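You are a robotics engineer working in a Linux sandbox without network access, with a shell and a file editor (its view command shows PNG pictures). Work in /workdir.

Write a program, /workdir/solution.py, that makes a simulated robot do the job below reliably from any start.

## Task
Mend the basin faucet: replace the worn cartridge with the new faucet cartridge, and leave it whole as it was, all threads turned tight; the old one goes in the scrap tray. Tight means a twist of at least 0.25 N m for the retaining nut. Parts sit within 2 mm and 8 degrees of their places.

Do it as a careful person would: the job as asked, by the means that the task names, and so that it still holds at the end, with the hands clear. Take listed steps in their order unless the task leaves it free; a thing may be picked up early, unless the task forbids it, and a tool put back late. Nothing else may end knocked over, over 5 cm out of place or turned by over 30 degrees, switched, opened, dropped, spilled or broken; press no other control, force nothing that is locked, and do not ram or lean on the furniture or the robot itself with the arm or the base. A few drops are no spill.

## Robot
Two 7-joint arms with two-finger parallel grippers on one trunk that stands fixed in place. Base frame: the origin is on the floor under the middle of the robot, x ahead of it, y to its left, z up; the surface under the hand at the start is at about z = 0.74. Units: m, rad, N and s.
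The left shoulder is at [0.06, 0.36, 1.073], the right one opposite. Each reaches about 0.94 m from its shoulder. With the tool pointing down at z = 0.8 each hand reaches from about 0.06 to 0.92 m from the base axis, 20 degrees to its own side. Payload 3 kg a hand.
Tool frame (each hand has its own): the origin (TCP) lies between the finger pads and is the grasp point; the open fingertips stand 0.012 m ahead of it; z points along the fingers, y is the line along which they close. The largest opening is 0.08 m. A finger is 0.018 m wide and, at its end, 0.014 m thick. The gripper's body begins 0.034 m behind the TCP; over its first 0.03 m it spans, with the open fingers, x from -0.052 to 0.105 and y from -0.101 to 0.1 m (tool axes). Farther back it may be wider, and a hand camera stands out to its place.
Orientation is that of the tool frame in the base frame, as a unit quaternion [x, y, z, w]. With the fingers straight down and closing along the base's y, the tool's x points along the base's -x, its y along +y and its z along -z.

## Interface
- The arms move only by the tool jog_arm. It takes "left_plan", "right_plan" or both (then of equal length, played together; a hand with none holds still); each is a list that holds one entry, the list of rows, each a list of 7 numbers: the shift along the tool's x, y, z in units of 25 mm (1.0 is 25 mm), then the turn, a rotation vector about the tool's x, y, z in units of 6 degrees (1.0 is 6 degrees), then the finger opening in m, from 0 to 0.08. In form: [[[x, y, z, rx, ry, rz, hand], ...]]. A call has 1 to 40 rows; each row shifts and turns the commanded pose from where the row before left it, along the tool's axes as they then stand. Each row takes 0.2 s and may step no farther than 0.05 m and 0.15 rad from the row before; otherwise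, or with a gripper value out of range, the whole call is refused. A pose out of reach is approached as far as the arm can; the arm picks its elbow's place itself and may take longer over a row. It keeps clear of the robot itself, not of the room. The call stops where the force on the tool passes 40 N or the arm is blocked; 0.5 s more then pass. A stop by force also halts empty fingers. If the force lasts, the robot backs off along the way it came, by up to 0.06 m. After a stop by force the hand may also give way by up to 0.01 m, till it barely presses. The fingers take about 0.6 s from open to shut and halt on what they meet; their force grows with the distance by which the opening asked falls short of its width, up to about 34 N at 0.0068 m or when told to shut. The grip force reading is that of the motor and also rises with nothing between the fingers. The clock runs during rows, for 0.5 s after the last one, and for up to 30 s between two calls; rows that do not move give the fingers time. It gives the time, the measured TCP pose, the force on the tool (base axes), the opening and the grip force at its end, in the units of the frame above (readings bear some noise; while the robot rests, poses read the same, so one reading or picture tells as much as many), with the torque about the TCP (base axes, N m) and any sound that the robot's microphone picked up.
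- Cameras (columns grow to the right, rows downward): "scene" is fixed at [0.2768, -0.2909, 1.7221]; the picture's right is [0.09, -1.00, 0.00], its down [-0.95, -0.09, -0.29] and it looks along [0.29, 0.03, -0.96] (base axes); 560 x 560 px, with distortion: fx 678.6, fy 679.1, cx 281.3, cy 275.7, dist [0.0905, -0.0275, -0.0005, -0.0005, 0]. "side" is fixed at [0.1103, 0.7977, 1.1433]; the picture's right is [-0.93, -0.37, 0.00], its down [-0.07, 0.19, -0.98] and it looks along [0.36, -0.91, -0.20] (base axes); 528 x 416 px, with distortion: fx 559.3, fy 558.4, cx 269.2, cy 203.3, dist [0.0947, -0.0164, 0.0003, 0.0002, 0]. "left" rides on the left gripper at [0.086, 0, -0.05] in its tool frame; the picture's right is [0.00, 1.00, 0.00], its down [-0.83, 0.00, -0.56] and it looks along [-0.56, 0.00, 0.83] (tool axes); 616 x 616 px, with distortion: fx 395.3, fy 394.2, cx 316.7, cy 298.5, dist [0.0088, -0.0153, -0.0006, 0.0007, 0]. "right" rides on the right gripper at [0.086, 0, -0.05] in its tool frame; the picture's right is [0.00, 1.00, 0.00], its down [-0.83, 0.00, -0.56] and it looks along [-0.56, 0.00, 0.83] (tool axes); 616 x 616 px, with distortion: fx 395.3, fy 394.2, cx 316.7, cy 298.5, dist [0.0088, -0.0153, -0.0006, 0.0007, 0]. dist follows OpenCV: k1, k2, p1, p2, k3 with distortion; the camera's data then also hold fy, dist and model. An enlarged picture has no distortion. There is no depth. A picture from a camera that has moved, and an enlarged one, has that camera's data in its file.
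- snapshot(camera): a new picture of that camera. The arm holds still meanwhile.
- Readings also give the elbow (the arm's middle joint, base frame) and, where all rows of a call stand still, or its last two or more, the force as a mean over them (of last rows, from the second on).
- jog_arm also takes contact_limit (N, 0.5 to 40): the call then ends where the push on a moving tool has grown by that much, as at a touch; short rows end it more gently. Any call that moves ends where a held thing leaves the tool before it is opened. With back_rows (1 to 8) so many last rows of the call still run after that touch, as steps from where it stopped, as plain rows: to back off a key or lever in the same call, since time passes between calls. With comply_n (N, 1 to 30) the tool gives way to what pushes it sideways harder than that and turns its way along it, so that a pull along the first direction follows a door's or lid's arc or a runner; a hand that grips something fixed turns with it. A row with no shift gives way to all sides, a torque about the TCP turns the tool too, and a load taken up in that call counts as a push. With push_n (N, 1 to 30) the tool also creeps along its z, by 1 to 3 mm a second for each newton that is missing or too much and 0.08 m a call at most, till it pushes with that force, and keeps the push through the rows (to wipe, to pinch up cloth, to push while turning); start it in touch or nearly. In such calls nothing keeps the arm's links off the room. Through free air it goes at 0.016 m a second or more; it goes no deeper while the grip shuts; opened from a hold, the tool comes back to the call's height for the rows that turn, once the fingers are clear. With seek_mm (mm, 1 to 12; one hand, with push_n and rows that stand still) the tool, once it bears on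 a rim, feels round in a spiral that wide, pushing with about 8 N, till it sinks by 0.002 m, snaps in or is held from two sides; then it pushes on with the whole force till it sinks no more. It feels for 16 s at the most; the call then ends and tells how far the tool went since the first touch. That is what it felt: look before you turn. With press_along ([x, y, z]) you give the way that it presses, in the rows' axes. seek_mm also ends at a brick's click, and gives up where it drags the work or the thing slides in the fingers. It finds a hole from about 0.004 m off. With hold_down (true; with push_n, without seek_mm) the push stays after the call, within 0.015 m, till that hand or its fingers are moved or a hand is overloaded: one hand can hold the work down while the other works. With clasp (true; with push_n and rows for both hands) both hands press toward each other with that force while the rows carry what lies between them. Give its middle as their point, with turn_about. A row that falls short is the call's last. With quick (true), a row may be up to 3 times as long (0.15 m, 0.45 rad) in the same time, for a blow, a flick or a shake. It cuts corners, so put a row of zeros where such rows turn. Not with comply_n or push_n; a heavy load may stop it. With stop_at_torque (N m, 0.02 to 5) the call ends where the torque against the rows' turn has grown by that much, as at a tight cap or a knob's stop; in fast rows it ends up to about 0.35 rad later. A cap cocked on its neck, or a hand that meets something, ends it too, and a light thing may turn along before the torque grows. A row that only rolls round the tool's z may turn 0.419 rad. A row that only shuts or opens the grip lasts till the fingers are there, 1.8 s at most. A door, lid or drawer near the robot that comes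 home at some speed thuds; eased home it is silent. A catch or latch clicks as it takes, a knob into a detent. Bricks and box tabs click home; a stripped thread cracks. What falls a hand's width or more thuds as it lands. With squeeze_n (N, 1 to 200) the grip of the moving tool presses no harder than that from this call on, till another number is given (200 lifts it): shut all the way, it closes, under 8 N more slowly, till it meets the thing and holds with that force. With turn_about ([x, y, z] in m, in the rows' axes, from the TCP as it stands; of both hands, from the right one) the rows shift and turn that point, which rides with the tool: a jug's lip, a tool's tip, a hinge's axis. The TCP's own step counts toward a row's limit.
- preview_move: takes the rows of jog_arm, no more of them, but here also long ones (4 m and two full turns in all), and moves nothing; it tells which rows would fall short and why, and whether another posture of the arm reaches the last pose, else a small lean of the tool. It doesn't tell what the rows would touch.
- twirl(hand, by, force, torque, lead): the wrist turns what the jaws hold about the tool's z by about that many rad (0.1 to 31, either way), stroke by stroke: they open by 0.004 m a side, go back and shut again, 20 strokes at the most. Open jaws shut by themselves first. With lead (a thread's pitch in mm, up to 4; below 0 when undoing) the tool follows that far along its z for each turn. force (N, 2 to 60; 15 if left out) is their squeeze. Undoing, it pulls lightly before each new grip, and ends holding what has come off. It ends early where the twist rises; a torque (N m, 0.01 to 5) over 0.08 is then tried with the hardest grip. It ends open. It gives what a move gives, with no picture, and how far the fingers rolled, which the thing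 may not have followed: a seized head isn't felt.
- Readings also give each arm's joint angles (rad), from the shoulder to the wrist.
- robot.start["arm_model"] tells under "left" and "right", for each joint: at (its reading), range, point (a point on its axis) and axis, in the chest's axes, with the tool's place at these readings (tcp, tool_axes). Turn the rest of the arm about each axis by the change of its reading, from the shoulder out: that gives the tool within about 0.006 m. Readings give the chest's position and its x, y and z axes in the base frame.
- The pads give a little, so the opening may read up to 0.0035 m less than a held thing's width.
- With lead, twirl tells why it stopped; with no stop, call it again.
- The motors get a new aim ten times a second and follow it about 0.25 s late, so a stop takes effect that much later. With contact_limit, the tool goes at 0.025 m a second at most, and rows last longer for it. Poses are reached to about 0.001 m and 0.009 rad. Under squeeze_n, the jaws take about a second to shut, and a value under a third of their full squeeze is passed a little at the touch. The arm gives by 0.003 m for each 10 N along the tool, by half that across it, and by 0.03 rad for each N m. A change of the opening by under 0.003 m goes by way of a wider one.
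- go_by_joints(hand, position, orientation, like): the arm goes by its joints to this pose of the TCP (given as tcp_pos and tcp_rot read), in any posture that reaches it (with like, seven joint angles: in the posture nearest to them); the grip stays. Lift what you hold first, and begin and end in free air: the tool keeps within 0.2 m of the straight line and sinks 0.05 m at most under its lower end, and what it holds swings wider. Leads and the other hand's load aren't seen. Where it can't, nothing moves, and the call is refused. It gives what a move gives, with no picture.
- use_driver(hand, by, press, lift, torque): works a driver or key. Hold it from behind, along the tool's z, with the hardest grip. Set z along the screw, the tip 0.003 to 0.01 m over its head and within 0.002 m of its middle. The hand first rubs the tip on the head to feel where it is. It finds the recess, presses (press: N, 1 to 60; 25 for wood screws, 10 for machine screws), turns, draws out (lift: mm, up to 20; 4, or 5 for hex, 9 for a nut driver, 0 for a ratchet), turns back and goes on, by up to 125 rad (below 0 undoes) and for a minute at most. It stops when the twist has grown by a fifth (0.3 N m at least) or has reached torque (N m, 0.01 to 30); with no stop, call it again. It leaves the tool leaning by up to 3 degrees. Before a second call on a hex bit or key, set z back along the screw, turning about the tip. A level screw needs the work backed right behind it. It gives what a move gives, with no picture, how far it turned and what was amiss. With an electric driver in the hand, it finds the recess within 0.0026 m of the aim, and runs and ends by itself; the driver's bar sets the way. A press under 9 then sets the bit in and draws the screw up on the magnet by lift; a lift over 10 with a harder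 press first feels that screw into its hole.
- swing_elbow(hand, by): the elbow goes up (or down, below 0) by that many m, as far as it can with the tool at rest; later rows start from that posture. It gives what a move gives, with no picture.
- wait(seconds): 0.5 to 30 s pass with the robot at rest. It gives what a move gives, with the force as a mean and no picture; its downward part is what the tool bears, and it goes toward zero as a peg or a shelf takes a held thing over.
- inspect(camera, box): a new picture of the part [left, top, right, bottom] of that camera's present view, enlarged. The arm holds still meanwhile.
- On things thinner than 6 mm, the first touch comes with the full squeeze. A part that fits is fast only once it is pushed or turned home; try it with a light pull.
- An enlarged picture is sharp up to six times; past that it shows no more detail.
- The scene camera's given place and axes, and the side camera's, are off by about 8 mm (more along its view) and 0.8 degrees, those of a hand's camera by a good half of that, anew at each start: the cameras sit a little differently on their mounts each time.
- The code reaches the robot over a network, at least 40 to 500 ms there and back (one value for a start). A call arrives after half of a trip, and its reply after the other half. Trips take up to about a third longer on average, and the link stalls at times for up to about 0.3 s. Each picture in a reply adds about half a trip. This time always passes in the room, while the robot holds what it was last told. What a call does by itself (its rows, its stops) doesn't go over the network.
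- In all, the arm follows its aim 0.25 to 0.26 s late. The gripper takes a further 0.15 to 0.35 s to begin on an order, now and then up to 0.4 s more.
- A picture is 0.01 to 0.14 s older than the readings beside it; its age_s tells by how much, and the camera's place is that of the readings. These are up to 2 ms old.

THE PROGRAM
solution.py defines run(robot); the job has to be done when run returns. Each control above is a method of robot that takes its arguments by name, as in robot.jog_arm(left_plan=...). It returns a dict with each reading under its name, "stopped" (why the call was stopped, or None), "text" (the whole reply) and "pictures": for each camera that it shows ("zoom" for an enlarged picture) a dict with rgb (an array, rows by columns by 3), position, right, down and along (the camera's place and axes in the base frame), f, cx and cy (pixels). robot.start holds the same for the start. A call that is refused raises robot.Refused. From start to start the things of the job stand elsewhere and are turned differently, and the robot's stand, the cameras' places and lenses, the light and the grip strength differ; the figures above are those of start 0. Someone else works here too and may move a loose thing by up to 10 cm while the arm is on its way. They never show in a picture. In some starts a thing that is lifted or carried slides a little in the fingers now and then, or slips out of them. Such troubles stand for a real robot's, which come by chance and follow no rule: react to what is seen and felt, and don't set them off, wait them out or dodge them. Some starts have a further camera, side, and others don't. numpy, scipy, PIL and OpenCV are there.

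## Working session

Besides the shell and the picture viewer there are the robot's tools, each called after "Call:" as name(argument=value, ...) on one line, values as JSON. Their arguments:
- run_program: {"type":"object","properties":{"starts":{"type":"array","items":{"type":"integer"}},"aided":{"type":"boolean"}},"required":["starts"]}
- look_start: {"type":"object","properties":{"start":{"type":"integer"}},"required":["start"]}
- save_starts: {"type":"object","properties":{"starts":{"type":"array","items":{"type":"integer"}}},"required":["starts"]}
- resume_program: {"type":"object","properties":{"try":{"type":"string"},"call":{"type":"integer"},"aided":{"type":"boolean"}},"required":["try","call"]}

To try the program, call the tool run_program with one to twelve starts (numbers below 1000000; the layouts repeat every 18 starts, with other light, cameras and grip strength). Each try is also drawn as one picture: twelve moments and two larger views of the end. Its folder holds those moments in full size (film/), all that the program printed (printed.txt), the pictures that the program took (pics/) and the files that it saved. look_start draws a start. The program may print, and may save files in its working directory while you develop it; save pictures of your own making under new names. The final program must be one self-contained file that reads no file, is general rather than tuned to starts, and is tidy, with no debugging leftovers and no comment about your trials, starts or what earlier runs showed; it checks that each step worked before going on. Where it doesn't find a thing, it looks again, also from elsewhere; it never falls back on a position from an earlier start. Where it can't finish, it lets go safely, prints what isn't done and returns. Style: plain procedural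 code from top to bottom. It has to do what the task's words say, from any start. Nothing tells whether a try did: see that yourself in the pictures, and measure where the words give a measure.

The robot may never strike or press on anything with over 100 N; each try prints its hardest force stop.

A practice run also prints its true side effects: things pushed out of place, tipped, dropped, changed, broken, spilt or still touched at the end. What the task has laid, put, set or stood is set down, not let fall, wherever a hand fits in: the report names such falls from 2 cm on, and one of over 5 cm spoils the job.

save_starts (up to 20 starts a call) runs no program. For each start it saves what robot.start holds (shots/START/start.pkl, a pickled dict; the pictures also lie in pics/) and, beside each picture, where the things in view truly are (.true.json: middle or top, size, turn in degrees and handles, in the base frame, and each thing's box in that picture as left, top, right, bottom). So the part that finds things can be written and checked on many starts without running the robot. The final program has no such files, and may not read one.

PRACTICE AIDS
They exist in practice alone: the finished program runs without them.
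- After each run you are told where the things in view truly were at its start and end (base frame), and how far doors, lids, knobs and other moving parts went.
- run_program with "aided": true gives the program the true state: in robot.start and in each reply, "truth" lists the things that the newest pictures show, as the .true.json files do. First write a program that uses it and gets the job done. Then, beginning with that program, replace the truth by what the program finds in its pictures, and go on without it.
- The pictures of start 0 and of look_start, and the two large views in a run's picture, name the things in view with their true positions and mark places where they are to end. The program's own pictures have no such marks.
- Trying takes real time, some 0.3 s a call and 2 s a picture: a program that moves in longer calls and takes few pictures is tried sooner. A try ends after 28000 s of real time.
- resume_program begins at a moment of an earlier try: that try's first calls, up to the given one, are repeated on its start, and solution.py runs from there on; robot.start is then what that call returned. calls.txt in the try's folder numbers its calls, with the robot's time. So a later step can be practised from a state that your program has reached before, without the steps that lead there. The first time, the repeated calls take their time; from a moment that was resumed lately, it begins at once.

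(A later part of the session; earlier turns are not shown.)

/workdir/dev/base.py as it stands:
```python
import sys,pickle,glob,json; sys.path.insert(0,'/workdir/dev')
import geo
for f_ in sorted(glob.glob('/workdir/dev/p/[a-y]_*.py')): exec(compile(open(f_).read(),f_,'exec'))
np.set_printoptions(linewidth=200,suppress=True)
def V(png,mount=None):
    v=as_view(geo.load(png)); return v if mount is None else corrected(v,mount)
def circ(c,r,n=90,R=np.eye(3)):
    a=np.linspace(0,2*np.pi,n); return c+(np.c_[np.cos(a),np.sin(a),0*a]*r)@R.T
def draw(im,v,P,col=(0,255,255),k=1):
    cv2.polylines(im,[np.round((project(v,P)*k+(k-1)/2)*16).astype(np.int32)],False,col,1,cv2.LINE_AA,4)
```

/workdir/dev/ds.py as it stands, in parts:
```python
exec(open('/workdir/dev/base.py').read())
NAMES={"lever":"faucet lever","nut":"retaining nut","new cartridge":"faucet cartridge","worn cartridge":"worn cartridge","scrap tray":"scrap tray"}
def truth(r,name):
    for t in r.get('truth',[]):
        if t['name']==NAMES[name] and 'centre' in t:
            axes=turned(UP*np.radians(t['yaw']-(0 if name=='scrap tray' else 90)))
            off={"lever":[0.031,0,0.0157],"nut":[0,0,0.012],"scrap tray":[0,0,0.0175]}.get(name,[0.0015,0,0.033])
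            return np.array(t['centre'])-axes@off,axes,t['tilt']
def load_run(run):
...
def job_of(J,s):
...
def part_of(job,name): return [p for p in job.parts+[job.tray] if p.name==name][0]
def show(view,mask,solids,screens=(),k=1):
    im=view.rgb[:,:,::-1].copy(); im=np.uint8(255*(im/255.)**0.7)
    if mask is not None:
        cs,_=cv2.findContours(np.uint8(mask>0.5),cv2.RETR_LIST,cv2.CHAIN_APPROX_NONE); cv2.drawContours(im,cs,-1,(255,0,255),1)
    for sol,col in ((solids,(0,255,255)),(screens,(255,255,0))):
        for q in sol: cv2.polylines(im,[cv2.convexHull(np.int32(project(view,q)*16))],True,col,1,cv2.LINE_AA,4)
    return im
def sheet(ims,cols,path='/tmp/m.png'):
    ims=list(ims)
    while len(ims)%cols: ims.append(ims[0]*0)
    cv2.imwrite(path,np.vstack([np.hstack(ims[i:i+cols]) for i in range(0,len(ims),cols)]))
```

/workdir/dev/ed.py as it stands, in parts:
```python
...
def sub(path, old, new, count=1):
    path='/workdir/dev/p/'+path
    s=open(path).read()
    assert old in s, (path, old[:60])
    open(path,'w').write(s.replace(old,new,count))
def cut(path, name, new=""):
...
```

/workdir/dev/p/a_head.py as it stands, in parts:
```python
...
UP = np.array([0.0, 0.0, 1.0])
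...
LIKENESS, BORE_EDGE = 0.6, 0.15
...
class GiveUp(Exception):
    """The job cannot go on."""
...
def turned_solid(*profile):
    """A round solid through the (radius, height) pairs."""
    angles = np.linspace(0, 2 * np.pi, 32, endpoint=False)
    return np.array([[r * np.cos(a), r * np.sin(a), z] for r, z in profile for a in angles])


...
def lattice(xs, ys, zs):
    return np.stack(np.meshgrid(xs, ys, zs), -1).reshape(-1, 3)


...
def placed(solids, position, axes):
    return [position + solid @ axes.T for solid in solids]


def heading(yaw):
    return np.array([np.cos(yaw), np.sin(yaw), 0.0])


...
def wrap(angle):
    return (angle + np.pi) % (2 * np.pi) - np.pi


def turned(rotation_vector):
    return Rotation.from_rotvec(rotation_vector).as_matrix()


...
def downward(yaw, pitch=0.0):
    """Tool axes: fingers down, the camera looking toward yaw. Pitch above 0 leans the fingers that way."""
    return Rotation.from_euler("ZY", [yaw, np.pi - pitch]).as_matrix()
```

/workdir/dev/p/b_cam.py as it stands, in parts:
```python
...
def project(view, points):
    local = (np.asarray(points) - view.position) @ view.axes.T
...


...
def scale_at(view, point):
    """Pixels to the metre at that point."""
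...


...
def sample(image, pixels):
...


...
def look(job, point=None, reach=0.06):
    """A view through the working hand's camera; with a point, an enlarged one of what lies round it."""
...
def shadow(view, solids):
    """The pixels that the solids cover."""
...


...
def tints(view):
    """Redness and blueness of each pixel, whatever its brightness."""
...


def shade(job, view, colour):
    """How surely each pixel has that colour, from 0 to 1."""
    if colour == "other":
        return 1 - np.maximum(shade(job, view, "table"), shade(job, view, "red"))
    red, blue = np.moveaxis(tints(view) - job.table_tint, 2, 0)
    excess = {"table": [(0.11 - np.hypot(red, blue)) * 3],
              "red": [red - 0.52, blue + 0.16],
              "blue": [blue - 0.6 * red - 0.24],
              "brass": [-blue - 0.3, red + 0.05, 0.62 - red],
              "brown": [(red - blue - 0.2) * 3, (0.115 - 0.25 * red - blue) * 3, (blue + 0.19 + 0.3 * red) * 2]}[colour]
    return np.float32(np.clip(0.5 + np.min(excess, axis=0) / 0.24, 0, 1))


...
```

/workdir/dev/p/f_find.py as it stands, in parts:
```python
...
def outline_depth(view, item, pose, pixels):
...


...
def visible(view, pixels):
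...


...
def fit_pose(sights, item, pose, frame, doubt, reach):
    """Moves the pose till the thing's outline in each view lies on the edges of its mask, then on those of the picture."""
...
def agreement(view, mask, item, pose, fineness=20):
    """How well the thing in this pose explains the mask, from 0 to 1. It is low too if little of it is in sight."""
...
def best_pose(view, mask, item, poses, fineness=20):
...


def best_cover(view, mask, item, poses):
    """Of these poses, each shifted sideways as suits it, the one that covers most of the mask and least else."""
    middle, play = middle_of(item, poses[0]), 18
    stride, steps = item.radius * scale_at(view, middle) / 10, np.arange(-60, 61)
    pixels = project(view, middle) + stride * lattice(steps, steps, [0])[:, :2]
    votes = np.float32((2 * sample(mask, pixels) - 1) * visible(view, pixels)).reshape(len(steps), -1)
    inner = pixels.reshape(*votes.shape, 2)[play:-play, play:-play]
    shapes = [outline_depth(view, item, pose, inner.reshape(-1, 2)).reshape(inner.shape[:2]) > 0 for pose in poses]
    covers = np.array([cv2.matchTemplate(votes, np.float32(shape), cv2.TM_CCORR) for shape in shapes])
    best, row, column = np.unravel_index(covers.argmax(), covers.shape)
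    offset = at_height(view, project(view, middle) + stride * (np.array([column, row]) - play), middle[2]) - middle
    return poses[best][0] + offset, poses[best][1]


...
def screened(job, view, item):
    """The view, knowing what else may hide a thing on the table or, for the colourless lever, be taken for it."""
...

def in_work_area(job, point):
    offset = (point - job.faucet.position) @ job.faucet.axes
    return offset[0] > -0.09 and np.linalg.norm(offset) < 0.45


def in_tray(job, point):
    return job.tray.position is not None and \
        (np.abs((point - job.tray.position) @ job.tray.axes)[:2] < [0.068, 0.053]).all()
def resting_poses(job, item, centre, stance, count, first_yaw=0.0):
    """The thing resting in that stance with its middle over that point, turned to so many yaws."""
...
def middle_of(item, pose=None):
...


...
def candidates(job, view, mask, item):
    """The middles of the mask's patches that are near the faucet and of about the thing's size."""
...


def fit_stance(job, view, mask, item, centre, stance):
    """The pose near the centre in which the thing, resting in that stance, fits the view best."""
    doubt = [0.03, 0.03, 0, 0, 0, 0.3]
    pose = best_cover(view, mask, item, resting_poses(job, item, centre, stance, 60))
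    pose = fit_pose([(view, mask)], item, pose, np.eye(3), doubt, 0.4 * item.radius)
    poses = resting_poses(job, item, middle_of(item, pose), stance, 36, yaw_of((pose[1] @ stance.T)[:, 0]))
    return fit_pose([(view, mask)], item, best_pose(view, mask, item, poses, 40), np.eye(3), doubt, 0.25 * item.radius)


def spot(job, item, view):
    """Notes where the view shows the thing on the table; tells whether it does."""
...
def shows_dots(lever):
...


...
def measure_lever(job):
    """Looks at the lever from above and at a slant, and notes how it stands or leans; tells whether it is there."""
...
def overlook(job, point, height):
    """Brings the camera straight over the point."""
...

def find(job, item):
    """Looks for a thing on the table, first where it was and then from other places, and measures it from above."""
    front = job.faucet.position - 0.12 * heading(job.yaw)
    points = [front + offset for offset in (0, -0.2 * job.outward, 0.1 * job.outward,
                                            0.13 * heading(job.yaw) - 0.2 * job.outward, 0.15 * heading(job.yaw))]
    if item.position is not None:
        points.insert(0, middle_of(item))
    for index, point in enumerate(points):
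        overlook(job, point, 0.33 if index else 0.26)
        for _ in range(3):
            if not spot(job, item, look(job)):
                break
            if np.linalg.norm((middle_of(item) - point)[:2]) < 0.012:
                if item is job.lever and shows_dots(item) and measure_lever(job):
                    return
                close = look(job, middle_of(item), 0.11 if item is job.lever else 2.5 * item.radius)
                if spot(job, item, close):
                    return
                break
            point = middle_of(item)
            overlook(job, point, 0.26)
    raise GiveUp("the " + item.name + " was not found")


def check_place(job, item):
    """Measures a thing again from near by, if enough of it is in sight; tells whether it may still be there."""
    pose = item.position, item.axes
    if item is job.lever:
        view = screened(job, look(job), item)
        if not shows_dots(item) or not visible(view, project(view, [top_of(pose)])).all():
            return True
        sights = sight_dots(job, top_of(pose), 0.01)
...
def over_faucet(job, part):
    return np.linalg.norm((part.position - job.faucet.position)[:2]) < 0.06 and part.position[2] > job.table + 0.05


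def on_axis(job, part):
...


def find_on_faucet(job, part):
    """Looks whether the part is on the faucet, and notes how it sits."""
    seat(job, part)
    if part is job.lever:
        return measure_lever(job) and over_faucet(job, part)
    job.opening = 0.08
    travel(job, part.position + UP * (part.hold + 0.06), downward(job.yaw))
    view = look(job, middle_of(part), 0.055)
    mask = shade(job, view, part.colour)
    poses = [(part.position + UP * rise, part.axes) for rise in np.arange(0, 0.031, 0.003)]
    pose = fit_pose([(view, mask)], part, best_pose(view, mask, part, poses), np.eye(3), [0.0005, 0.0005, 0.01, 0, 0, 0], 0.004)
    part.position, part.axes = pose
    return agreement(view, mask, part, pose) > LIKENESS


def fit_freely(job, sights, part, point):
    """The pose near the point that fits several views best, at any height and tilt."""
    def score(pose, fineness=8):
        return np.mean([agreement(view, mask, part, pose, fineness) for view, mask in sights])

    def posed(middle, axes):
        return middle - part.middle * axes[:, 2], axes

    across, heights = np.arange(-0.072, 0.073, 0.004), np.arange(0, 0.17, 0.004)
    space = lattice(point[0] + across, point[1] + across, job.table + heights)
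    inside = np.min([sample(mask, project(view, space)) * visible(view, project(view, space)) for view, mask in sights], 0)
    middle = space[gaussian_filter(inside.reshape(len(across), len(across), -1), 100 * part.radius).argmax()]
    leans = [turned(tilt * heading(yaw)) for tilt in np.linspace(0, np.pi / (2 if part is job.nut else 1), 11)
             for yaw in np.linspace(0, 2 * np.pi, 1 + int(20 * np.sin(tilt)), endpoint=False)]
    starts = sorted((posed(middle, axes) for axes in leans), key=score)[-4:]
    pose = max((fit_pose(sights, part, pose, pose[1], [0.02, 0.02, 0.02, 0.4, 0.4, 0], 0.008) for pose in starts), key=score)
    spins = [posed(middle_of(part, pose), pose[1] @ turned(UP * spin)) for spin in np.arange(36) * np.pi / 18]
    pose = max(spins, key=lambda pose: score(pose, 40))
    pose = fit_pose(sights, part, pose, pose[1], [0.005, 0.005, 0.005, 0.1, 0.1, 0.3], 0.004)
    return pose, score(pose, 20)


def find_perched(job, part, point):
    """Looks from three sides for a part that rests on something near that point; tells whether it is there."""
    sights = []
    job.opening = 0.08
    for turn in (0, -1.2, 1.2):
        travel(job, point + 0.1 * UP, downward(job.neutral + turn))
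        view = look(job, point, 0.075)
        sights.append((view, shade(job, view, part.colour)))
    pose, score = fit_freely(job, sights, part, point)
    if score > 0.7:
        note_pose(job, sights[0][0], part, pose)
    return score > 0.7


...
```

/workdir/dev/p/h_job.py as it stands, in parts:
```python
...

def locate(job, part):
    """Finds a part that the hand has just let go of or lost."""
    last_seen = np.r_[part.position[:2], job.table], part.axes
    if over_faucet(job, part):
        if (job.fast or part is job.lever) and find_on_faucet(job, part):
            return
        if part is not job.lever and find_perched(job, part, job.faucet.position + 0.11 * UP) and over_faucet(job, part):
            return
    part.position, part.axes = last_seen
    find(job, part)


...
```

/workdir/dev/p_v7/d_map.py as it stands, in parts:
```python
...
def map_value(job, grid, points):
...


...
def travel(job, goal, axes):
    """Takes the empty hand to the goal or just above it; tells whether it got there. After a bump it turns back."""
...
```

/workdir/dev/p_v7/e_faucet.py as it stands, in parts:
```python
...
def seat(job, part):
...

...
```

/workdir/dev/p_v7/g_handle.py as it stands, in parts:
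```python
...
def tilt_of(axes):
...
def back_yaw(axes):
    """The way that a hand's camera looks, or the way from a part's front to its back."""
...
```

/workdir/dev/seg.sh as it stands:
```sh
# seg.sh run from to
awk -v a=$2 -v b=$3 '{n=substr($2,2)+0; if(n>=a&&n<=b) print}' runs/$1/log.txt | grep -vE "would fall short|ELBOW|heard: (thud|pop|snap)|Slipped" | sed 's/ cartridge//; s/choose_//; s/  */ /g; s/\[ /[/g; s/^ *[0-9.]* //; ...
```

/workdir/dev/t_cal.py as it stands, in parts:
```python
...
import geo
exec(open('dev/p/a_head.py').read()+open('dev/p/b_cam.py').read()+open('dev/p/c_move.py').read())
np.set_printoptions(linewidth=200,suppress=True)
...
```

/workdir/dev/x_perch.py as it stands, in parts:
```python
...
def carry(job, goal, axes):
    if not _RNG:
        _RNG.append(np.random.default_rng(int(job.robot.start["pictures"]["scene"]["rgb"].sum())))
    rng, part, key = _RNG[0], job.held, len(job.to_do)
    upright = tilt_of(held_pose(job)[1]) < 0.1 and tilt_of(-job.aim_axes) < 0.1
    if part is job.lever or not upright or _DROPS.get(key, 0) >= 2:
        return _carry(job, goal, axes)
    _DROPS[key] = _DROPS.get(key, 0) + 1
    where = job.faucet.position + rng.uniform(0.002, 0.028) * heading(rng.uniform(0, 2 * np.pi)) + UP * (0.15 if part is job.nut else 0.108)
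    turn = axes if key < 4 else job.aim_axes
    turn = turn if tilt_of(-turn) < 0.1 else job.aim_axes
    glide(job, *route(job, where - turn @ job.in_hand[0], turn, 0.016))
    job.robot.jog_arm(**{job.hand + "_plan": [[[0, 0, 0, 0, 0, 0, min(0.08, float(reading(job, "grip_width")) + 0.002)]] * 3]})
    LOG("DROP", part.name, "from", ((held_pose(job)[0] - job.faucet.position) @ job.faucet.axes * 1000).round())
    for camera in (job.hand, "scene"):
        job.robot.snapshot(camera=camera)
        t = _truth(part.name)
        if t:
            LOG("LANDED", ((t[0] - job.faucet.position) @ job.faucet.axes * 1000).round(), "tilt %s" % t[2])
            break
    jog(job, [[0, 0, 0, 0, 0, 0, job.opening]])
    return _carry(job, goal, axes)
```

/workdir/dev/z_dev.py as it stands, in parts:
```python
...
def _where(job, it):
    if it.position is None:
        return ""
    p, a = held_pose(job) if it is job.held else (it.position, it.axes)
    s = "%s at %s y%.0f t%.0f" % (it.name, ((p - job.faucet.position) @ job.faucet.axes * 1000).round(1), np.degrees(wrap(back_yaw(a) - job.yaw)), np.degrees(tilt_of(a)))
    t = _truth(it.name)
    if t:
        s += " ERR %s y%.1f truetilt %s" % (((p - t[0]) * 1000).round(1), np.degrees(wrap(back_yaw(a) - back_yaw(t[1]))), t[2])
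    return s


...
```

```bash
cd /workdir; for d in runs/050_*; do echo == $d; grep -E "DROP|LANDED|fit_freely|find_perched|!! find|FAILED|BUMP|FORCE" $d/log.txt | sed 's/ cartridge//; s/  */ /g; s/\[ /[/g; s/^ *[0-9.]* //; s/ truetilt / T/' | cut -c1-110; done
cat > dev/t_perch.py <<'EOF'
exec(open('/workdir/dev/ds.py').read())
import re
def cases(pattern):
    for run in sorted(glob.glob(pattern)):
        S,J=load_run(run); name=None
        for line in open(run+'/log.txt'):
            m=re.search(r'#(\d+) find_perched \w+ (nut|worn cartridge|new cartridge)',line)
            if m:
                ss=[s for s in S if s.kind=='inspect' and s.i<=int(m[1])][-3:]
                for s in ss: job=job_of(J,s)
                yield run,ss,job,part_of(job,m[2])
if __name__=='__main__':
    ims=[]
    for k,(run,ss,job,part) in enumerate(cases(sys.argv[1])):
        t=truth(ss[0].reply,part.name) or truth(ss[1].reply,part.name)
        if not t or t[0][2]<0.8 or (len(sys.argv)>2 and part.name[:3]!=sys.argv[2]): continue
        sights=[(s.view,shade(job,s.view,part.colour)) for s in ss]
        pose,sc=fit_freely(job,sights,part,job.faucet.position+0.11*UP)
        print(run[5:],ss[0].i,part.name,'%.2f'%sc,((middle_of(part,pose)-middle_of(part,t[:2]))*1000).round(1),'tilt %.0f true %s'%(np.degrees(tilt_of(pose[1])),t[2]))
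        ims+=[cv2.resize(show(v,m,placed(part.solids,*pose)),(260,260),interpolation=cv2.INTER_AREA) for v,m in sights]
    sheet(ims[:24],6)
EOF
python dev/t_perch.py 'runs/050_*' nut
```

```text
== runs/050_start260
#98 DROP nut from [-14. 18. 152.]
#99 LANDED [-105. -39. 1.] tilt 178
#111 fit_freely 0.78
#111 find_perched True nut at [-95.4 -30.7 20.2] y-137 t115 ERR [-9.8 -10.4 20.3] y113.5 T180
#123 !! find GiveUp('the nut was not found')
== runs/050_start261
#97 DROP nut from [-12. -5. 152.]
#98 LANDED [-10. -2. 107.] tilt 40
#110 fit_freely 0.76
#110 find_perched True nut at [1.4 1.6 105.5] y-151 t55 ERR [-11.8 -3.8 -1.4] y178.2 T40
#141 DROP worn from [5. 4. 109.]
#142 LANDED [-5. -15. 78.] tilt 74
#154 fit_freely 0.90
#154 find_perched True worn at [5.5 13.9 101.2] y-62 t72 ERR [-10.9 -28.9 23.3] y-11.2 T74
#188 DROP new from [0. -3. 108.]
#189 LANDED [6. 16. 80.] tilt 64
#201 fit_freely 0.83
#201 find_perched True new at [6.6 28.1 110.6] y-97 t89 ERR [-0.5 -11.8 30.7] y-17.6 T64
#292 DROP new from [18. 15. 109.]
#293 LANDED [72. -65. -15.] tilt 90
#305 fit_freely 0.00
#305 find_perched False new at [18.5 15.3 108.3] y0 t0 ERR [53.5 -75. 123.4] y14.6 T90
#316 take_loose FAILED
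#426 DROP nut from [-20. 11. 152.]
#427 LANDED [-102. 51. -0.] tilt 180
#439 fit_freely 0.62
#439 find_perched False nut at [-20.3 11. 151.8] y-140 t0 ERR [-81.2 40.6 151.9] y-8.0 T180
#451 !! find GiveUp('the nut was not found')
== runs/050_start262
#97 DROP nut from [17. 8. 151.]
#98 LANDED [17. 348. 15.] tilt 90
#110 fit_freely 0.25
#110 find_perched False nut at [17.3 8.1 150.7] y0 t0 ERR [133.8 631.8 135.7] y154.1 T90
#122 !! find GiveUp('the nut was not found')
== runs/050_start263
#96 DROP nut from [9. 2. 152.]
#97 LANDED [4. -1. 96.] tilt 18
#109 fit_freely 0.51
#109 find_perched False nut at [9. 1.7 151.8] y0 t0 ERR [-5.1 -2.7 55.7] y-4.2 T18
#123 !! find GiveUp('the nut was not found')
== runs/050_start264
#97 DROP nut from [2. 13. 152.]
#98 LANDED [-1. 7. 108.] tilt 39
#110 fit_freely 0.62
#110 find_perched False nut at [1.9 13.1 151.9] y0 t0 ERR [-2.8 -5.9 43.8] y-22.9 T39
#124 !! find GiveUp('the nut was not found')
== runs/050_start265
#58 take_loose FAILED
#114 DROP nut from [-12. -9. 153.]
#115 LANDED [-5. -5. 108.] tilt 39
#127 fit_freely 0.70
#127 find_perched True nut at [10.2 -3.1 109.7] y-116 t113 ERR [-15.3 -1.8 1.6] y-118.0 T39
#130 take_loose FAILED
#139 fit_freely 0.69
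#139 find_perched False nut at [-10. 0.2 100.1] y-116 t67 ERR [5. -4.8 -7.9] y-118.0 T39
#151 !! find GiveUp('the nut was not found')
== runs/050_start266
#98 DROP nut from [-19. 7. 152.]
#99 LANDED [-66. 395. 15.] tilt 90
#111 fit_freely 0.24
#111 find_perched False nut at [-19.8 7.2 151.9] y0 t0 ERR [0.3 618. 136.9] y152.2 T90
#123 !! find GiveUp('the nut was not found')
== runs/050_start271
#97 DROP nut from [6. -0. 151.]
#98 LANDED [-0. -3. 96.] tilt 18
#110 fit_freely 0.54
#110 find_perched False nut at [6.3 -0.4 151.9] y0 t0 ERR [-2.5 -6.8 55.8] y-12.4 T18
#125 !! find GiveUp('the nut was not found')
050_start261 104 nut 0.76 [-2.8 -0.  -6.5] tilt 55 true 40
050_start263 103 nut 0.51 [-9.6 -4.8 -3.5] tilt 75 true 18
050_start264 104 nut 0.62 [  2.8  -4.  -26.7] tilt 62 true 39
050_start265 121 nut 0.70 [ -4.3  -3.2 -15.2] tilt 67 true 39
050_start265 133 nut 0.69 [ -4.4  -3.2 -15.1] tilt 67 true 39
050_start271 104 nut 0.54 [ 0.4 -7.5  7.5] tilt 65 true 18
```

View /tmp/m.png

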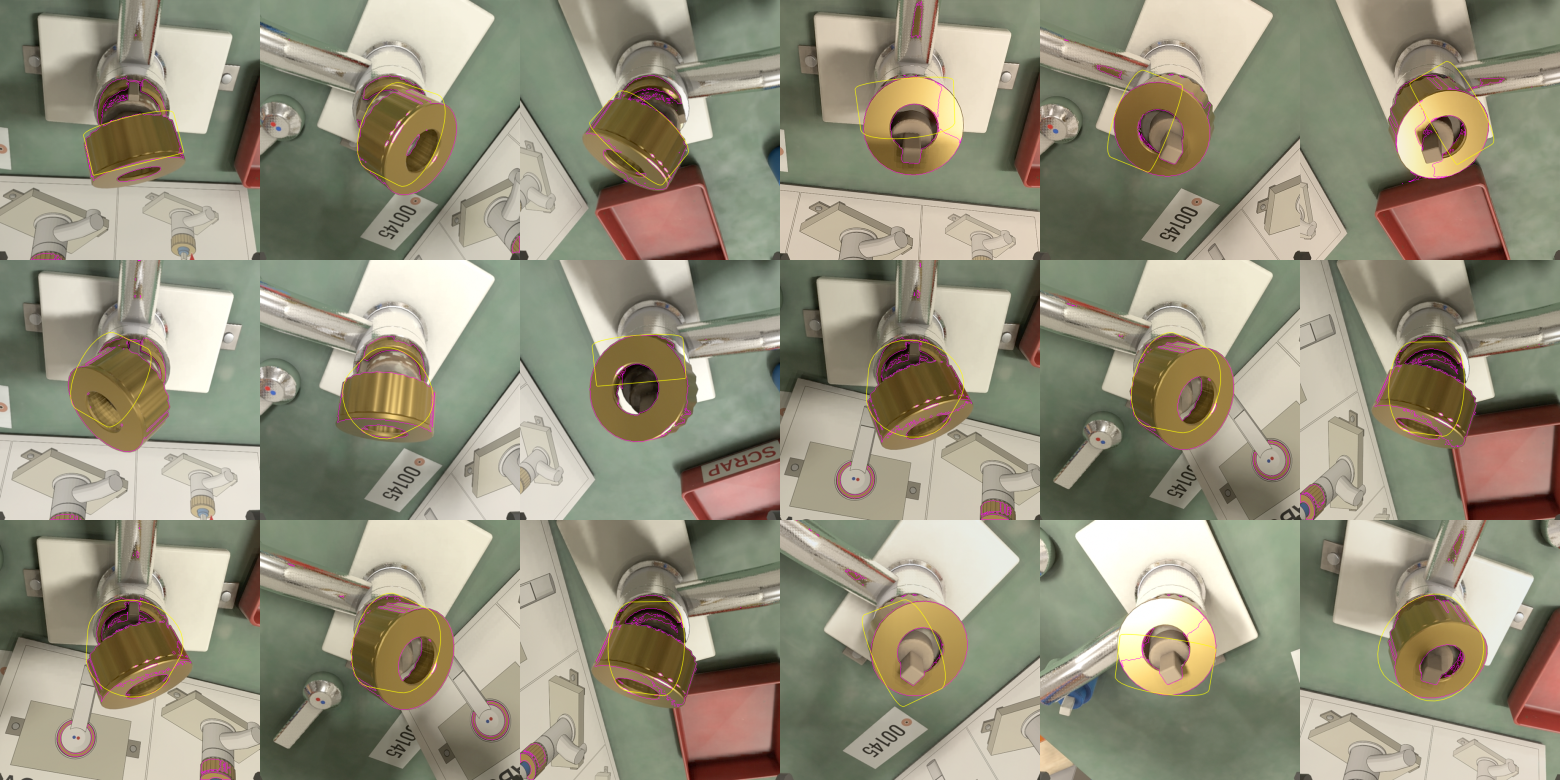

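```bash
cd /workdir && cat > /tmp/e.py <<'EOF'
exec(open('/workdir/dev/ed.py').read())
cut('f_find.py','best_cover','''
def best_cover(sights, item, poses, shifts):
    """Of these poses about one middle, each with any of the shifts, the one that covers most of the masks and least else."""
    middle, play, steps, covers = middle_of(item, poses[0]), 18, np.arange(-60, 61), 0
    for view, mask in sights:
        stride = item.radius * scale_at(view, middle) / 10
        pixels = project(view, middle) + stride * lattice(steps, steps, [0])[:, :2]
        votes = np.float32((2 * sample(mask, pixels) - 1) * visible(view, pixels)).reshape(len(steps), -1)
        inner = pixels.reshape(*votes.shape, 2)[play:-play, play:-play]
        shapes = [outline_depth(view, item, pose, inner.reshape(-1, 2)).reshape(inner.shape[:2]) > 0 for pose in poses]
        places = play + (project(view, middle + shifts) - project(view, middle)) / stride
        covers += np.array([sample(cv2.matchTemplate(votes, np.float32(shape), cv2.TM_CCORR), places) for shape in shapes])
    pose, by = np.unravel_index(covers.argmax(), covers.shape)
    return poses[pose][0] + shifts[by], poses[pose][1]
''')
sub('f_find.py','''    doubt = [0.03, 0.03, 0, 0, 0, 0.3]
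    pose = best_cover(view, mask, item, resting_poses(job, item, centre, stance, 60))
''','''    doubt, steps = [0.03, 0.03, 0, 0, 0, 0.3], np.arange(-18, 19) * item.radius / 10
    pose = best_cover([(view, mask)], item, resting_poses(job, item, centre, stance, 60), lattice(steps, steps, [0]))
''')
cut('f_find.py','fit_freely','''
def fit_freely(job, sights, part, point):
    """The pose near the point that fits several views best, at any height and tilt, and how well it does."""
    def posed(middle, all_axes):
        return [(middle - part.middle * axes[:, 2], axes) for axes in all_axes]

    across, heights, steps = np.arange(-0.072, 0.073, 0.004), np.arange(0, 0.17, 0.004), np.arange(-10, 11) * 0.002
    space = lattice(point[0] + across, point[1] + across, job.table + heights)
    inside = np.min([sample(mask, project(view, space)) * visible(view, project(view, space)) for view, mask in sights], 0)
    middle = space[gaussian_filter(inside.reshape(len(across), len(across), -1), 150 * part.radius).argmax()]
    leans = [turned(tilt * heading(yaw)) for tilt in np.linspace(0, np.pi / (2 if part is job.nut else 1), 11)
             for yaw in np.linspace(0, 2 * np.pi, 1 + int(20 * np.sin(tilt)), endpoint=False)]
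    for _ in range(2):
        pose = best_cover(sights, part, posed(middle, leans), lattice(steps, steps, steps))
        middle = middle_of(part, pose)
    pose = fit_pose(sights, part, pose, pose[1], [0.01, 0.01, 0.01, 0.3, 0.3, 0], 0.005)
    spins = [pose[1] @ turned(UP * spin) for spin in np.arange(36) * np.pi / 18]
    pose = max(posed(middle_of(part, pose), spins), key=lambda pose: sum(agreement(*sight, part, pose, 40) for sight in sights))
    pose = fit_pose(sights, part, pose, pose[1], [0.005, 0.005, 0.005, 0.1, 0.1, 0.3], 0.004)
    return pose, np.mean([agreement(*sight, part, pose) for sight in sights])
''')
EOF
python /tmp/e.py; sed -i "s/if not t or t\[0\]\[2\]<0.8 or/if not t or/" dev/t_perch.py; time python dev/t_perch.py 'runs/050_start26[01345]*'; python dev/t_perch.py 'runs/050_start2[67][013]*'
```

```text
050_start260 105 nut 0.81 [-0.5 -0.3  1.4] tilt 2 true 180
050_start261 104 nut 0.80 [-0.3  0.3  0.5] tilt 41 true 40
050_start261 148 worn cartridge 0.90 [-2.5 -7.6  6.6] tilt 72 true 74
050_start261 195 new cartridge 0.94 [3.4 7.7 4.3] tilt 64 true 64
050_start261 299 new cartridge 0.00 [ -37.7 -140.7   28.9] tilt 107 true 90
050_start261 433 nut 0.80 [-0.5 -1.1 -0.3] tilt 2 true 180
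050_start263 103 nut 0.60 [ 0.6 -0.9  2.6] tilt 30 true 18
050_start264 104 nut 0.79 [ 0.4 -0.   0.4] tilt 40 true 39
050_start265 121 nut 0.78 [ 0.5  0.6 -0.1] tilt 39 true 39
050_start265 133 nut 0.76 [ 0.5  0.6 -0.2] tilt 38 true 39
050_start260 105 nut 0.81 [-0.5 -0.3  1.4] tilt 2 true 180
050_start261 104 nut 0.80 [-0.3  0.3  0.5] tilt 41 true 40
050_start261 148 worn cartridge 0.90 [-2.5 -7.6  6.6] tilt 72 true 74
050_start261 195 new cartridge 0.94 [3.4 7.7 4.3] tilt 64 true 64
050_start261 299 new cartridge 0.00 [ -37.7 -140.7   28.9] tilt 107 true 90
050_start261 433 nut 0.80 [-0.5 -1.1 -0.3] tilt 2 true 180
050_start263 103 nut 0.60 [ 0.6 -0.9  2.6] tilt 30 true 18
050_start271 104 nut 0.61 [0.  0.6 0. ] tilt 18 true 18
real	1m18.295s
user	2m7.432s
sys	0m1.806s
```

View /tmp/m.png

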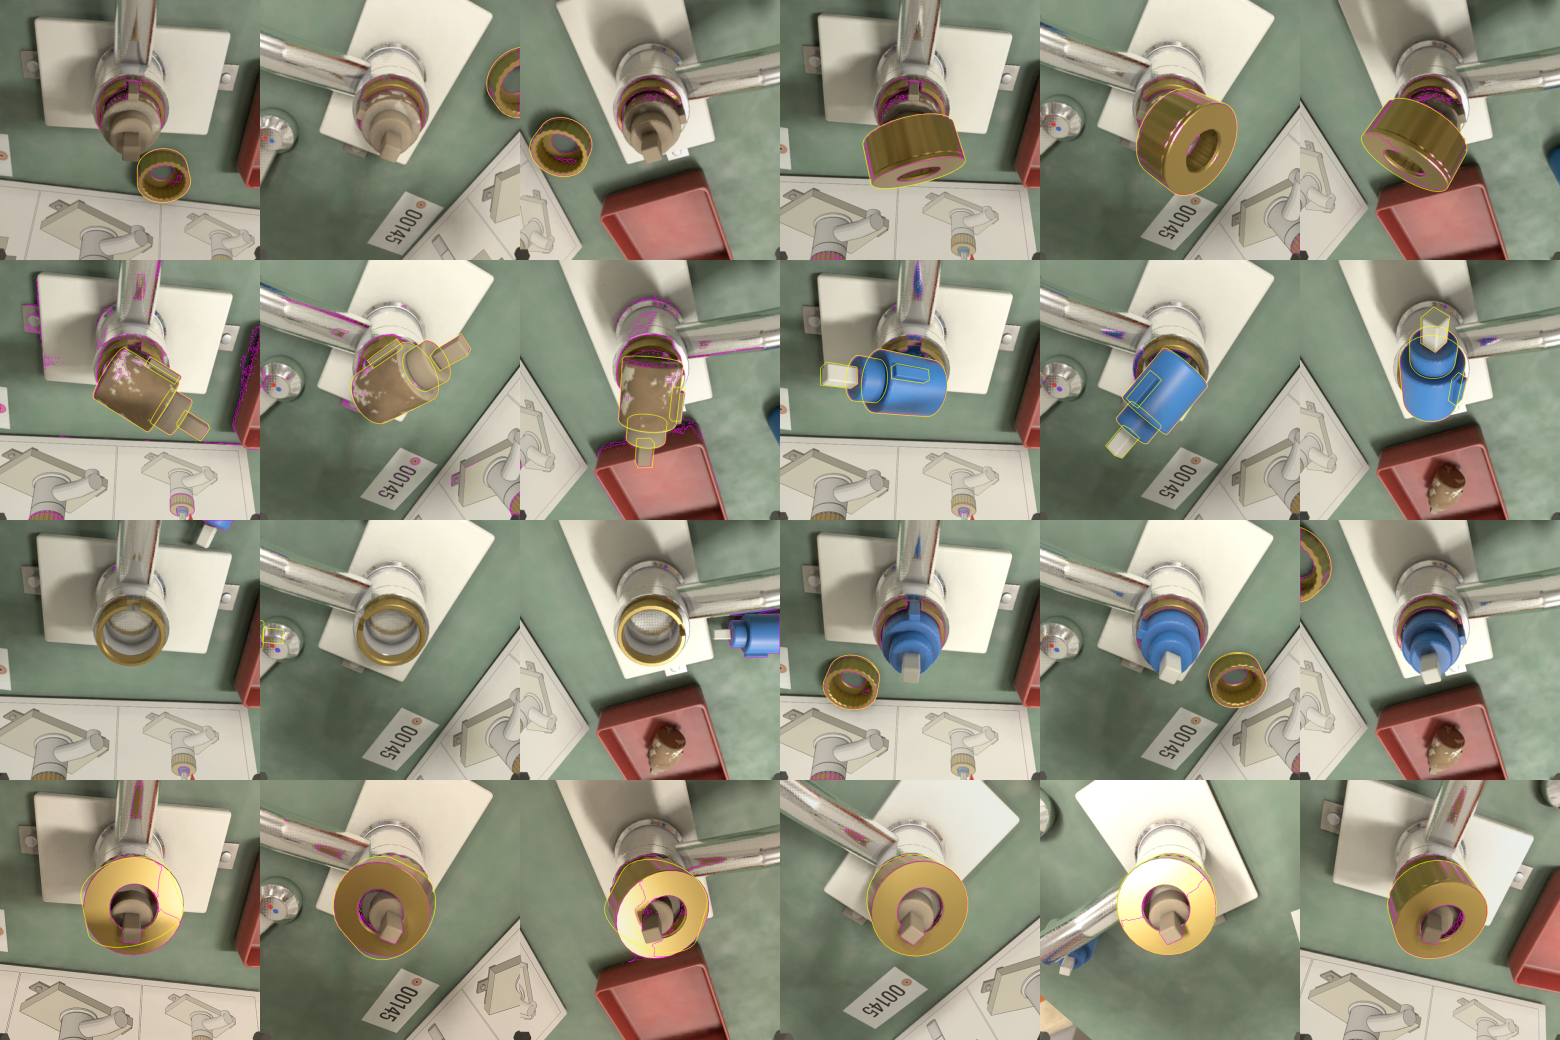

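```bash
cd /workdir && cat > dev/t_glare.py <<'EOF'
exec(open('/workdir/dev/ds.py').read())
N,P=[],[]
for run in sorted(glob.glob('runs/049_*')+glob.glob('runs/050_*')+glob.glob('runs/043_*')):
    S,J=load_run(run); h=J['hand']
    for s in S:
        if s.cam!=h or not s.state or s.state['things']['faucet'][0] is None: continue
        job=job_of(J,s); v=s.view; T=tints(v)-job.table_tint; rgb=cv2.GaussianBlur(v.rgb,(0,0),0.8)
        t=truth(s.reply,'nut')
        if not t: continue
        mid=t[0]+0.012*UP
        big=shadow(v,[mid+turned_solid((0.04,-0.03),(0.04,0.03))])
        bright=(rgb[...,0]>225)
        o=bright&(big==0); P.append(np.c_[T[o],rgb[o]][::40])
        lever=s.state['things']['lever'][0]
        if t[2]<20 and np.linalg.norm((lever-mid)[:2])>0.06:
            ring=cv2.erode(shadow(v,[t[0]+turned_solid((0.024,0.024))]),np.ones((9,9)))&(1-shadow(v,[t[0]+turned_solid((0.0155,0.024))]))&(v.hidden==0)
            o=bright&(ring>0); N.append(np.c_[T[o],rgb[o]])
N,P=np.vstack(N),np.vstack(P); pickle.dump((N,P),open('/tmp/glare.pkl','wb')); print(len(N),len(P))
im=np.zeros((600,800,3),np.float32)
for a,ch in ((N,2),(P,1)):
    H,_,_=np.histogram2d(-a[:,1],a[:,0],bins=(150,200),range=((-0.4,0.6),(-0.1,0.7)))
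    im[...,ch]=cv2.resize(np.clip(np.log1p(H)/np.log1p(H.max()),0,1),(800,600),interpolation=cv2.INTER_NEAREST)
im=np.uint8(im*255); Q=lambda r,b:(int((r+0.1)*1000),int((0.4-b)*600))
for r in np.arange(-0.1,0.7,0.1): cv2.line(im,Q(r,0.4),Q(r,-0.6),(70,70,70)); cv2.putText(im,'%.1f'%r,Q(r,0.37),0,0.4,(255,255,255))
for b in np.arange(-0.6,0.4,0.1): cv2.line(im,Q(-.1,b),Q(0.7,b),(70,70,70)); cv2.putText(im,'%.1f'%b,Q(-.1,b),0,0.4,(255,255,255))
cv2.imwrite('/tmp/m.png',im)
EOF
python dev/t_glare.py
```

```text
196561 298722
```

View /tmp/m.png

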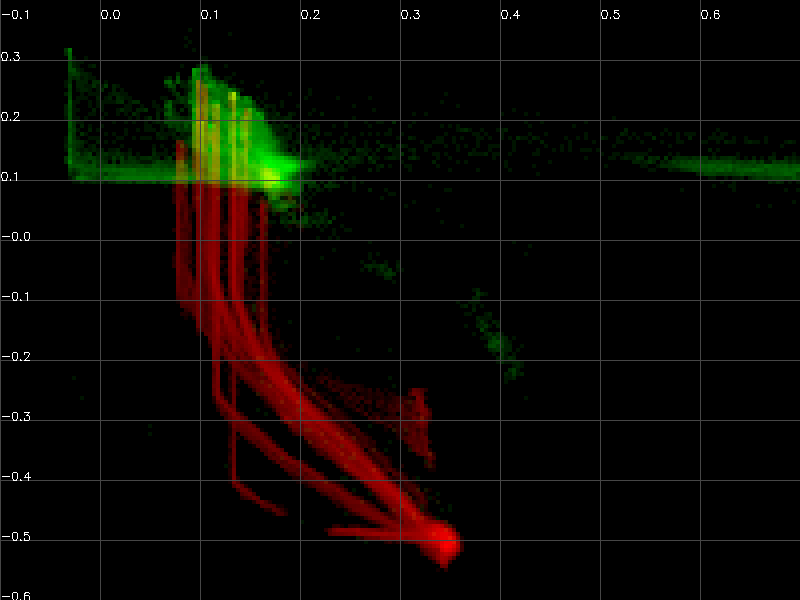

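```bash
cd /workdir && cat > /tmp/e.py <<'EOF'
exec(open('/workdir/dev/ed.py').read())
sub('b_cam.py','''    excess = {"table"''','''    glare = view.rgb[..., 0] > 240
    excess = {"table"''')
sub('b_cam.py','"brass": [-blue - 0.3, red','"brass": [-blue - 0.3 * ~glare, red')
sub('f_find.py','def find_perched(','''def open_sight(job, view, part):
    """The view and the part's mask in it. Where something may stand before the part, its absence tells nothing."""
    mask = shade(job, view, part.colour)
    view.hidden |= screened(job, view, part).hidden & cv2.dilate(np.uint8(mask < 0.5), np.ones((5, 5)))
    return view, mask


def find_perched(''')
sub('f_find.py','''        view = look(job, point, 0.075)
        sights.append((view, shade(job, view, part.colour)))
''','''        sights.append(open_sight(job, look(job, point, 0.075), part))
''')
EOF
python /tmp/e.py; cat > /tmp/t.py <<'EOF'
__name__='x'
exec(open('/workdir/dev/t_perch.py').read())
ims=[]
for run,ss,job,part in cases(sys.argv[1]):
    if sys.argv[2]=='seated':
        t=truth(ss[0].reply,'nut')
        if part is not job.nut or (t and t[0][2]>0.8): continue
        part=job.old if on_axis(job,job.old) else job.new
        job.nut.position=job.nut.position*[1,1,0]+[0,0.4,0.74]
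    t=truth(ss[0].reply,part.name) or truth(ss[1].reply,part.name)
    if not t: continue
    sights=[open_sight(job,s.view,part) for s in ss]
    pose,sc=fit_freely(job,sights,part,job.faucet.position+0.11*UP)
    print(run[5:],ss[0].i,part.name,'%.2f'%sc,((middle_of(part,pose)-middle_of(part,t[:2]))*1000).round(1),'tilt %.0f true %s yaw %.0f'%(np.degrees(tilt_of(pose[1])),t[2],np.degrees(wrap(back_yaw(pose[1])-back_yaw(t[1])))))
    ims+=[cv2.resize(show(v,m,placed(part.solids,*pose)),(260,260),interpolation=cv2.INTER_AREA) for v,m in sights]
sheet(ims[:24],6,'/tmp/m_%s.png'%sys.argv[2])
EOF
export OMP_NUM_THREADS=1 OPENBLAS_NUM_THREADS=1; python /tmp/t.py 'runs/050_*' seated > /tmp/o1 & python /tmp/t.py 'runs/050_*' all; wait; cat /tmp/o1
```

```text
050_start260 105 nut 0.81 [-0.5 -0.3  1.5] tilt 2 true 180 yaw 95
050_start261 104 nut 0.84 [-0.4  0.5 -1.1] tilt 45 true 40 yaw -172
050_start261 148 worn cartridge 0.96 [-2.4 -7.8  6.2] tilt 72 true 74 yaw -15
050_start261 195 new cartridge 0.96 [3.6 7.7 3.9] tilt 65 true 64 yaw 3
050_start261 299 new cartridge 0.00 [ -35.9 -101.8  -30.9] tilt 90 true 90 yaw -169
050_start261 433 nut 0.80 [-0.5 -1.1 -0.3] tilt 2 true 180 yaw -20
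050_start262 104 nut 0.28 [151.7 639.4  47. ] tilt 2 true 90 yaw -28
050_start263 103 nut 0.96 [ 0.1 -0.3  0.5] tilt 16 true 18 yaw -101
050_start264 104 nut 0.85 [0.4 0.1 0.1] tilt 39 true 39 yaw 173
050_start265 121 nut 0.82 [ 0.6  0.6 -0.1] tilt 39 true 39 yaw -160
050_start265 133 nut 0.81 [ 0.6  0.7 -0.1] tilt 39 true 39 yaw 168
050_start266 105 nut 0.35 [-16.1 626.9  44.1] tilt 44 true 90 yaw 37
050_start271 104 nut 0.96 [-0.1  0.6  0.1] tilt 18 true 18 yaw 168
050_start260 105 worn cartridge 0.99 [ 0.1  0.1 -0. ] tilt 0 true 0 yaw -2
050_start261 433 new cartridge 0.98 [-0.2 -0.1 -0.4] tilt 0 true 0 yaw -0
050_start262 104 worn cartridge 0.98 [ 0.6  0.4 -0.5] tilt 0 true 0 yaw -2
050_start266 105 worn cartridge 0.98 [ 0.6  0.3 -0.5] tilt 0 true 0 yaw 0
```

```bash
cd /workdir && cat > /tmp/e.py <<'EOF'
exec(open('/workdir/dev/ed.py').read())
cut('f_find.py','in_work_area','''
def in_work_area(job, point):
    """Whether a point is near the faucet and, if behind it where pictures of the parts may stand, on bare table."""
    offset = (point - job.faucet.position) @ job.faucet.axes
    bare = map_value(job, job.heights, point) == 0 and map_value(job, job.edge_distance, point) > 0.02
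    return (offset[0] > -0.09 or bare) and np.linalg.norm(offset) < 0.45
''')
cut('f_find.py','find','''
def find(job, item):
    """Looks for a thing on the table, first where it was and then from other places, and measures it from above."""
    front, glimpses = job.faucet.position - 0.12 * heading(job.yaw), []
    points = [front + offset for offset in (0, -0.2 * job.outward, 0.1 * job.outward,
                                            0.13 * heading(job.yaw) - 0.2 * job.outward, 0.15 * heading(job.yaw))]
    if item.position is not None:
        points.insert(0, middle_of(item))
    for index, point in enumerate(points):
        overlook(job, point, 0.33 if index else 0.26)
        for _ in range(3):
            view = look(job)
            if not spot(job, item, view):
                glimpses += candidates(job, view, shade(job, view, item.colour), item)
                break
            if np.linalg.norm((middle_of(item) - point)[:2]) < 0.012:
                if item is job.lever and shows_dots(item) and measure_lever(job):
                    return
                close = look(job, middle_of(item), 0.11 if item is job.lever else 2.5 * item.radius)
                if spot(job, item, close):
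                    return
                break
            point = middle_of(item)
            overlook(job, point, 0.26)
    while glimpses and item is not job.lever and item is not job.tray:
        point = min(glimpses, key=lambda glimpse: np.linalg.norm(glimpse - job.faucet.position))
        if np.linalg.norm(point - job.faucet.position) < 0.3 and find_perched(job, item, point + 0.05 * UP):
            return
        glimpses = [glimpse for glimpse in glimpses if np.linalg.norm(glimpse - point) > 0.06]
    raise GiveUp("the " + item.name + " was not found")
''')
cut('f_find.py','find_on_faucet','''
def find_on_axis(job, part):
    """Looks whether the nut or a cartridge is on the faucet's axis, and notes how high."""
    job.opening = 0.08
    travel(job, part.position + UP * (part.hold + 0.06), downward(job.yaw))
    view = look(job, middle_of(part), 0.055)
    mask = shade(job, view, part.colour)
    poses = [(part.position + UP * rise, part.axes) for rise in np.arange(0, 0.031, 0.003)]
    pose = fit_pose([(view, mask)], part, best_pose(view, mask, part, poses), np.eye(3), [0.0005, 0.0005, 0.01, 0, 0, 0], 0.004)
    part.position, part.axes = pose
    return agreement(view, mask, part, pose) > LIKENESS


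def find_on_faucet(job, part):
    """Looks whether the part is on the faucet, and notes how it sits."""
    seat(job, part)
    if part is job.lever:
        return measure_lever(job) and over_faucet(job, part)
    if job.fast and find_on_axis(job, part):
        return True
    return find_perched(job, part, job.faucet.position + 0.11 * UP) and over_faucet(job, part)
''')
cut('h_job.py','locate','''
def locate(job, part):
    """Finds a part that the hand has just let go of or lost. One that escaped a grip may lean on something."""
    last_seen = np.r_[part.position[:2], job.table], part.axes
    if not (over_faucet(job, part) and find_on_faucet(job, part)):
        part.position, part.axes = last_seen
        find(job, part)
        if len(job.failed_grips) == 2 and part is not job.lever:
            find_perched(job, part, middle_of(part) + 0.03 * UP)
''')
sub('f_find.py','return np.linalg.norm((part.position - job.faucet.position)[:2]) < 0.06 and part.position[2] > job.table + 0.05','return np.linalg.norm((part.position - job.faucet.position)[:2]) < 0.07 and part.position[2] > job.table + 0.06')
EOF
python /tmp/e.py
sed -i 's/rng.uniform(0.002, 0.028) \* heading(rng.uniform(0, 2 \* np.pi))/rng.uniform(0.002, 0.024 if _DROPS[key] == 1 else 0.04) * heading(job.yaw + np.pi + rng.uniform(-1.7, 1.7))/' dev/x_perch.py; grep -n "where =" dev/x_perch.py; sh dev/mk.sh dev/x_perch.py
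```

```text
14:    where = job.faucet.position + rng.uniform(0.002, 0.024 if _DROPS[key] == 1 else 0.04) * heading(job.yaw + np.pi + rng.uniform(-1.7, 1.7)) + UP * (0.15 if part is job.nut else 0.108)
```

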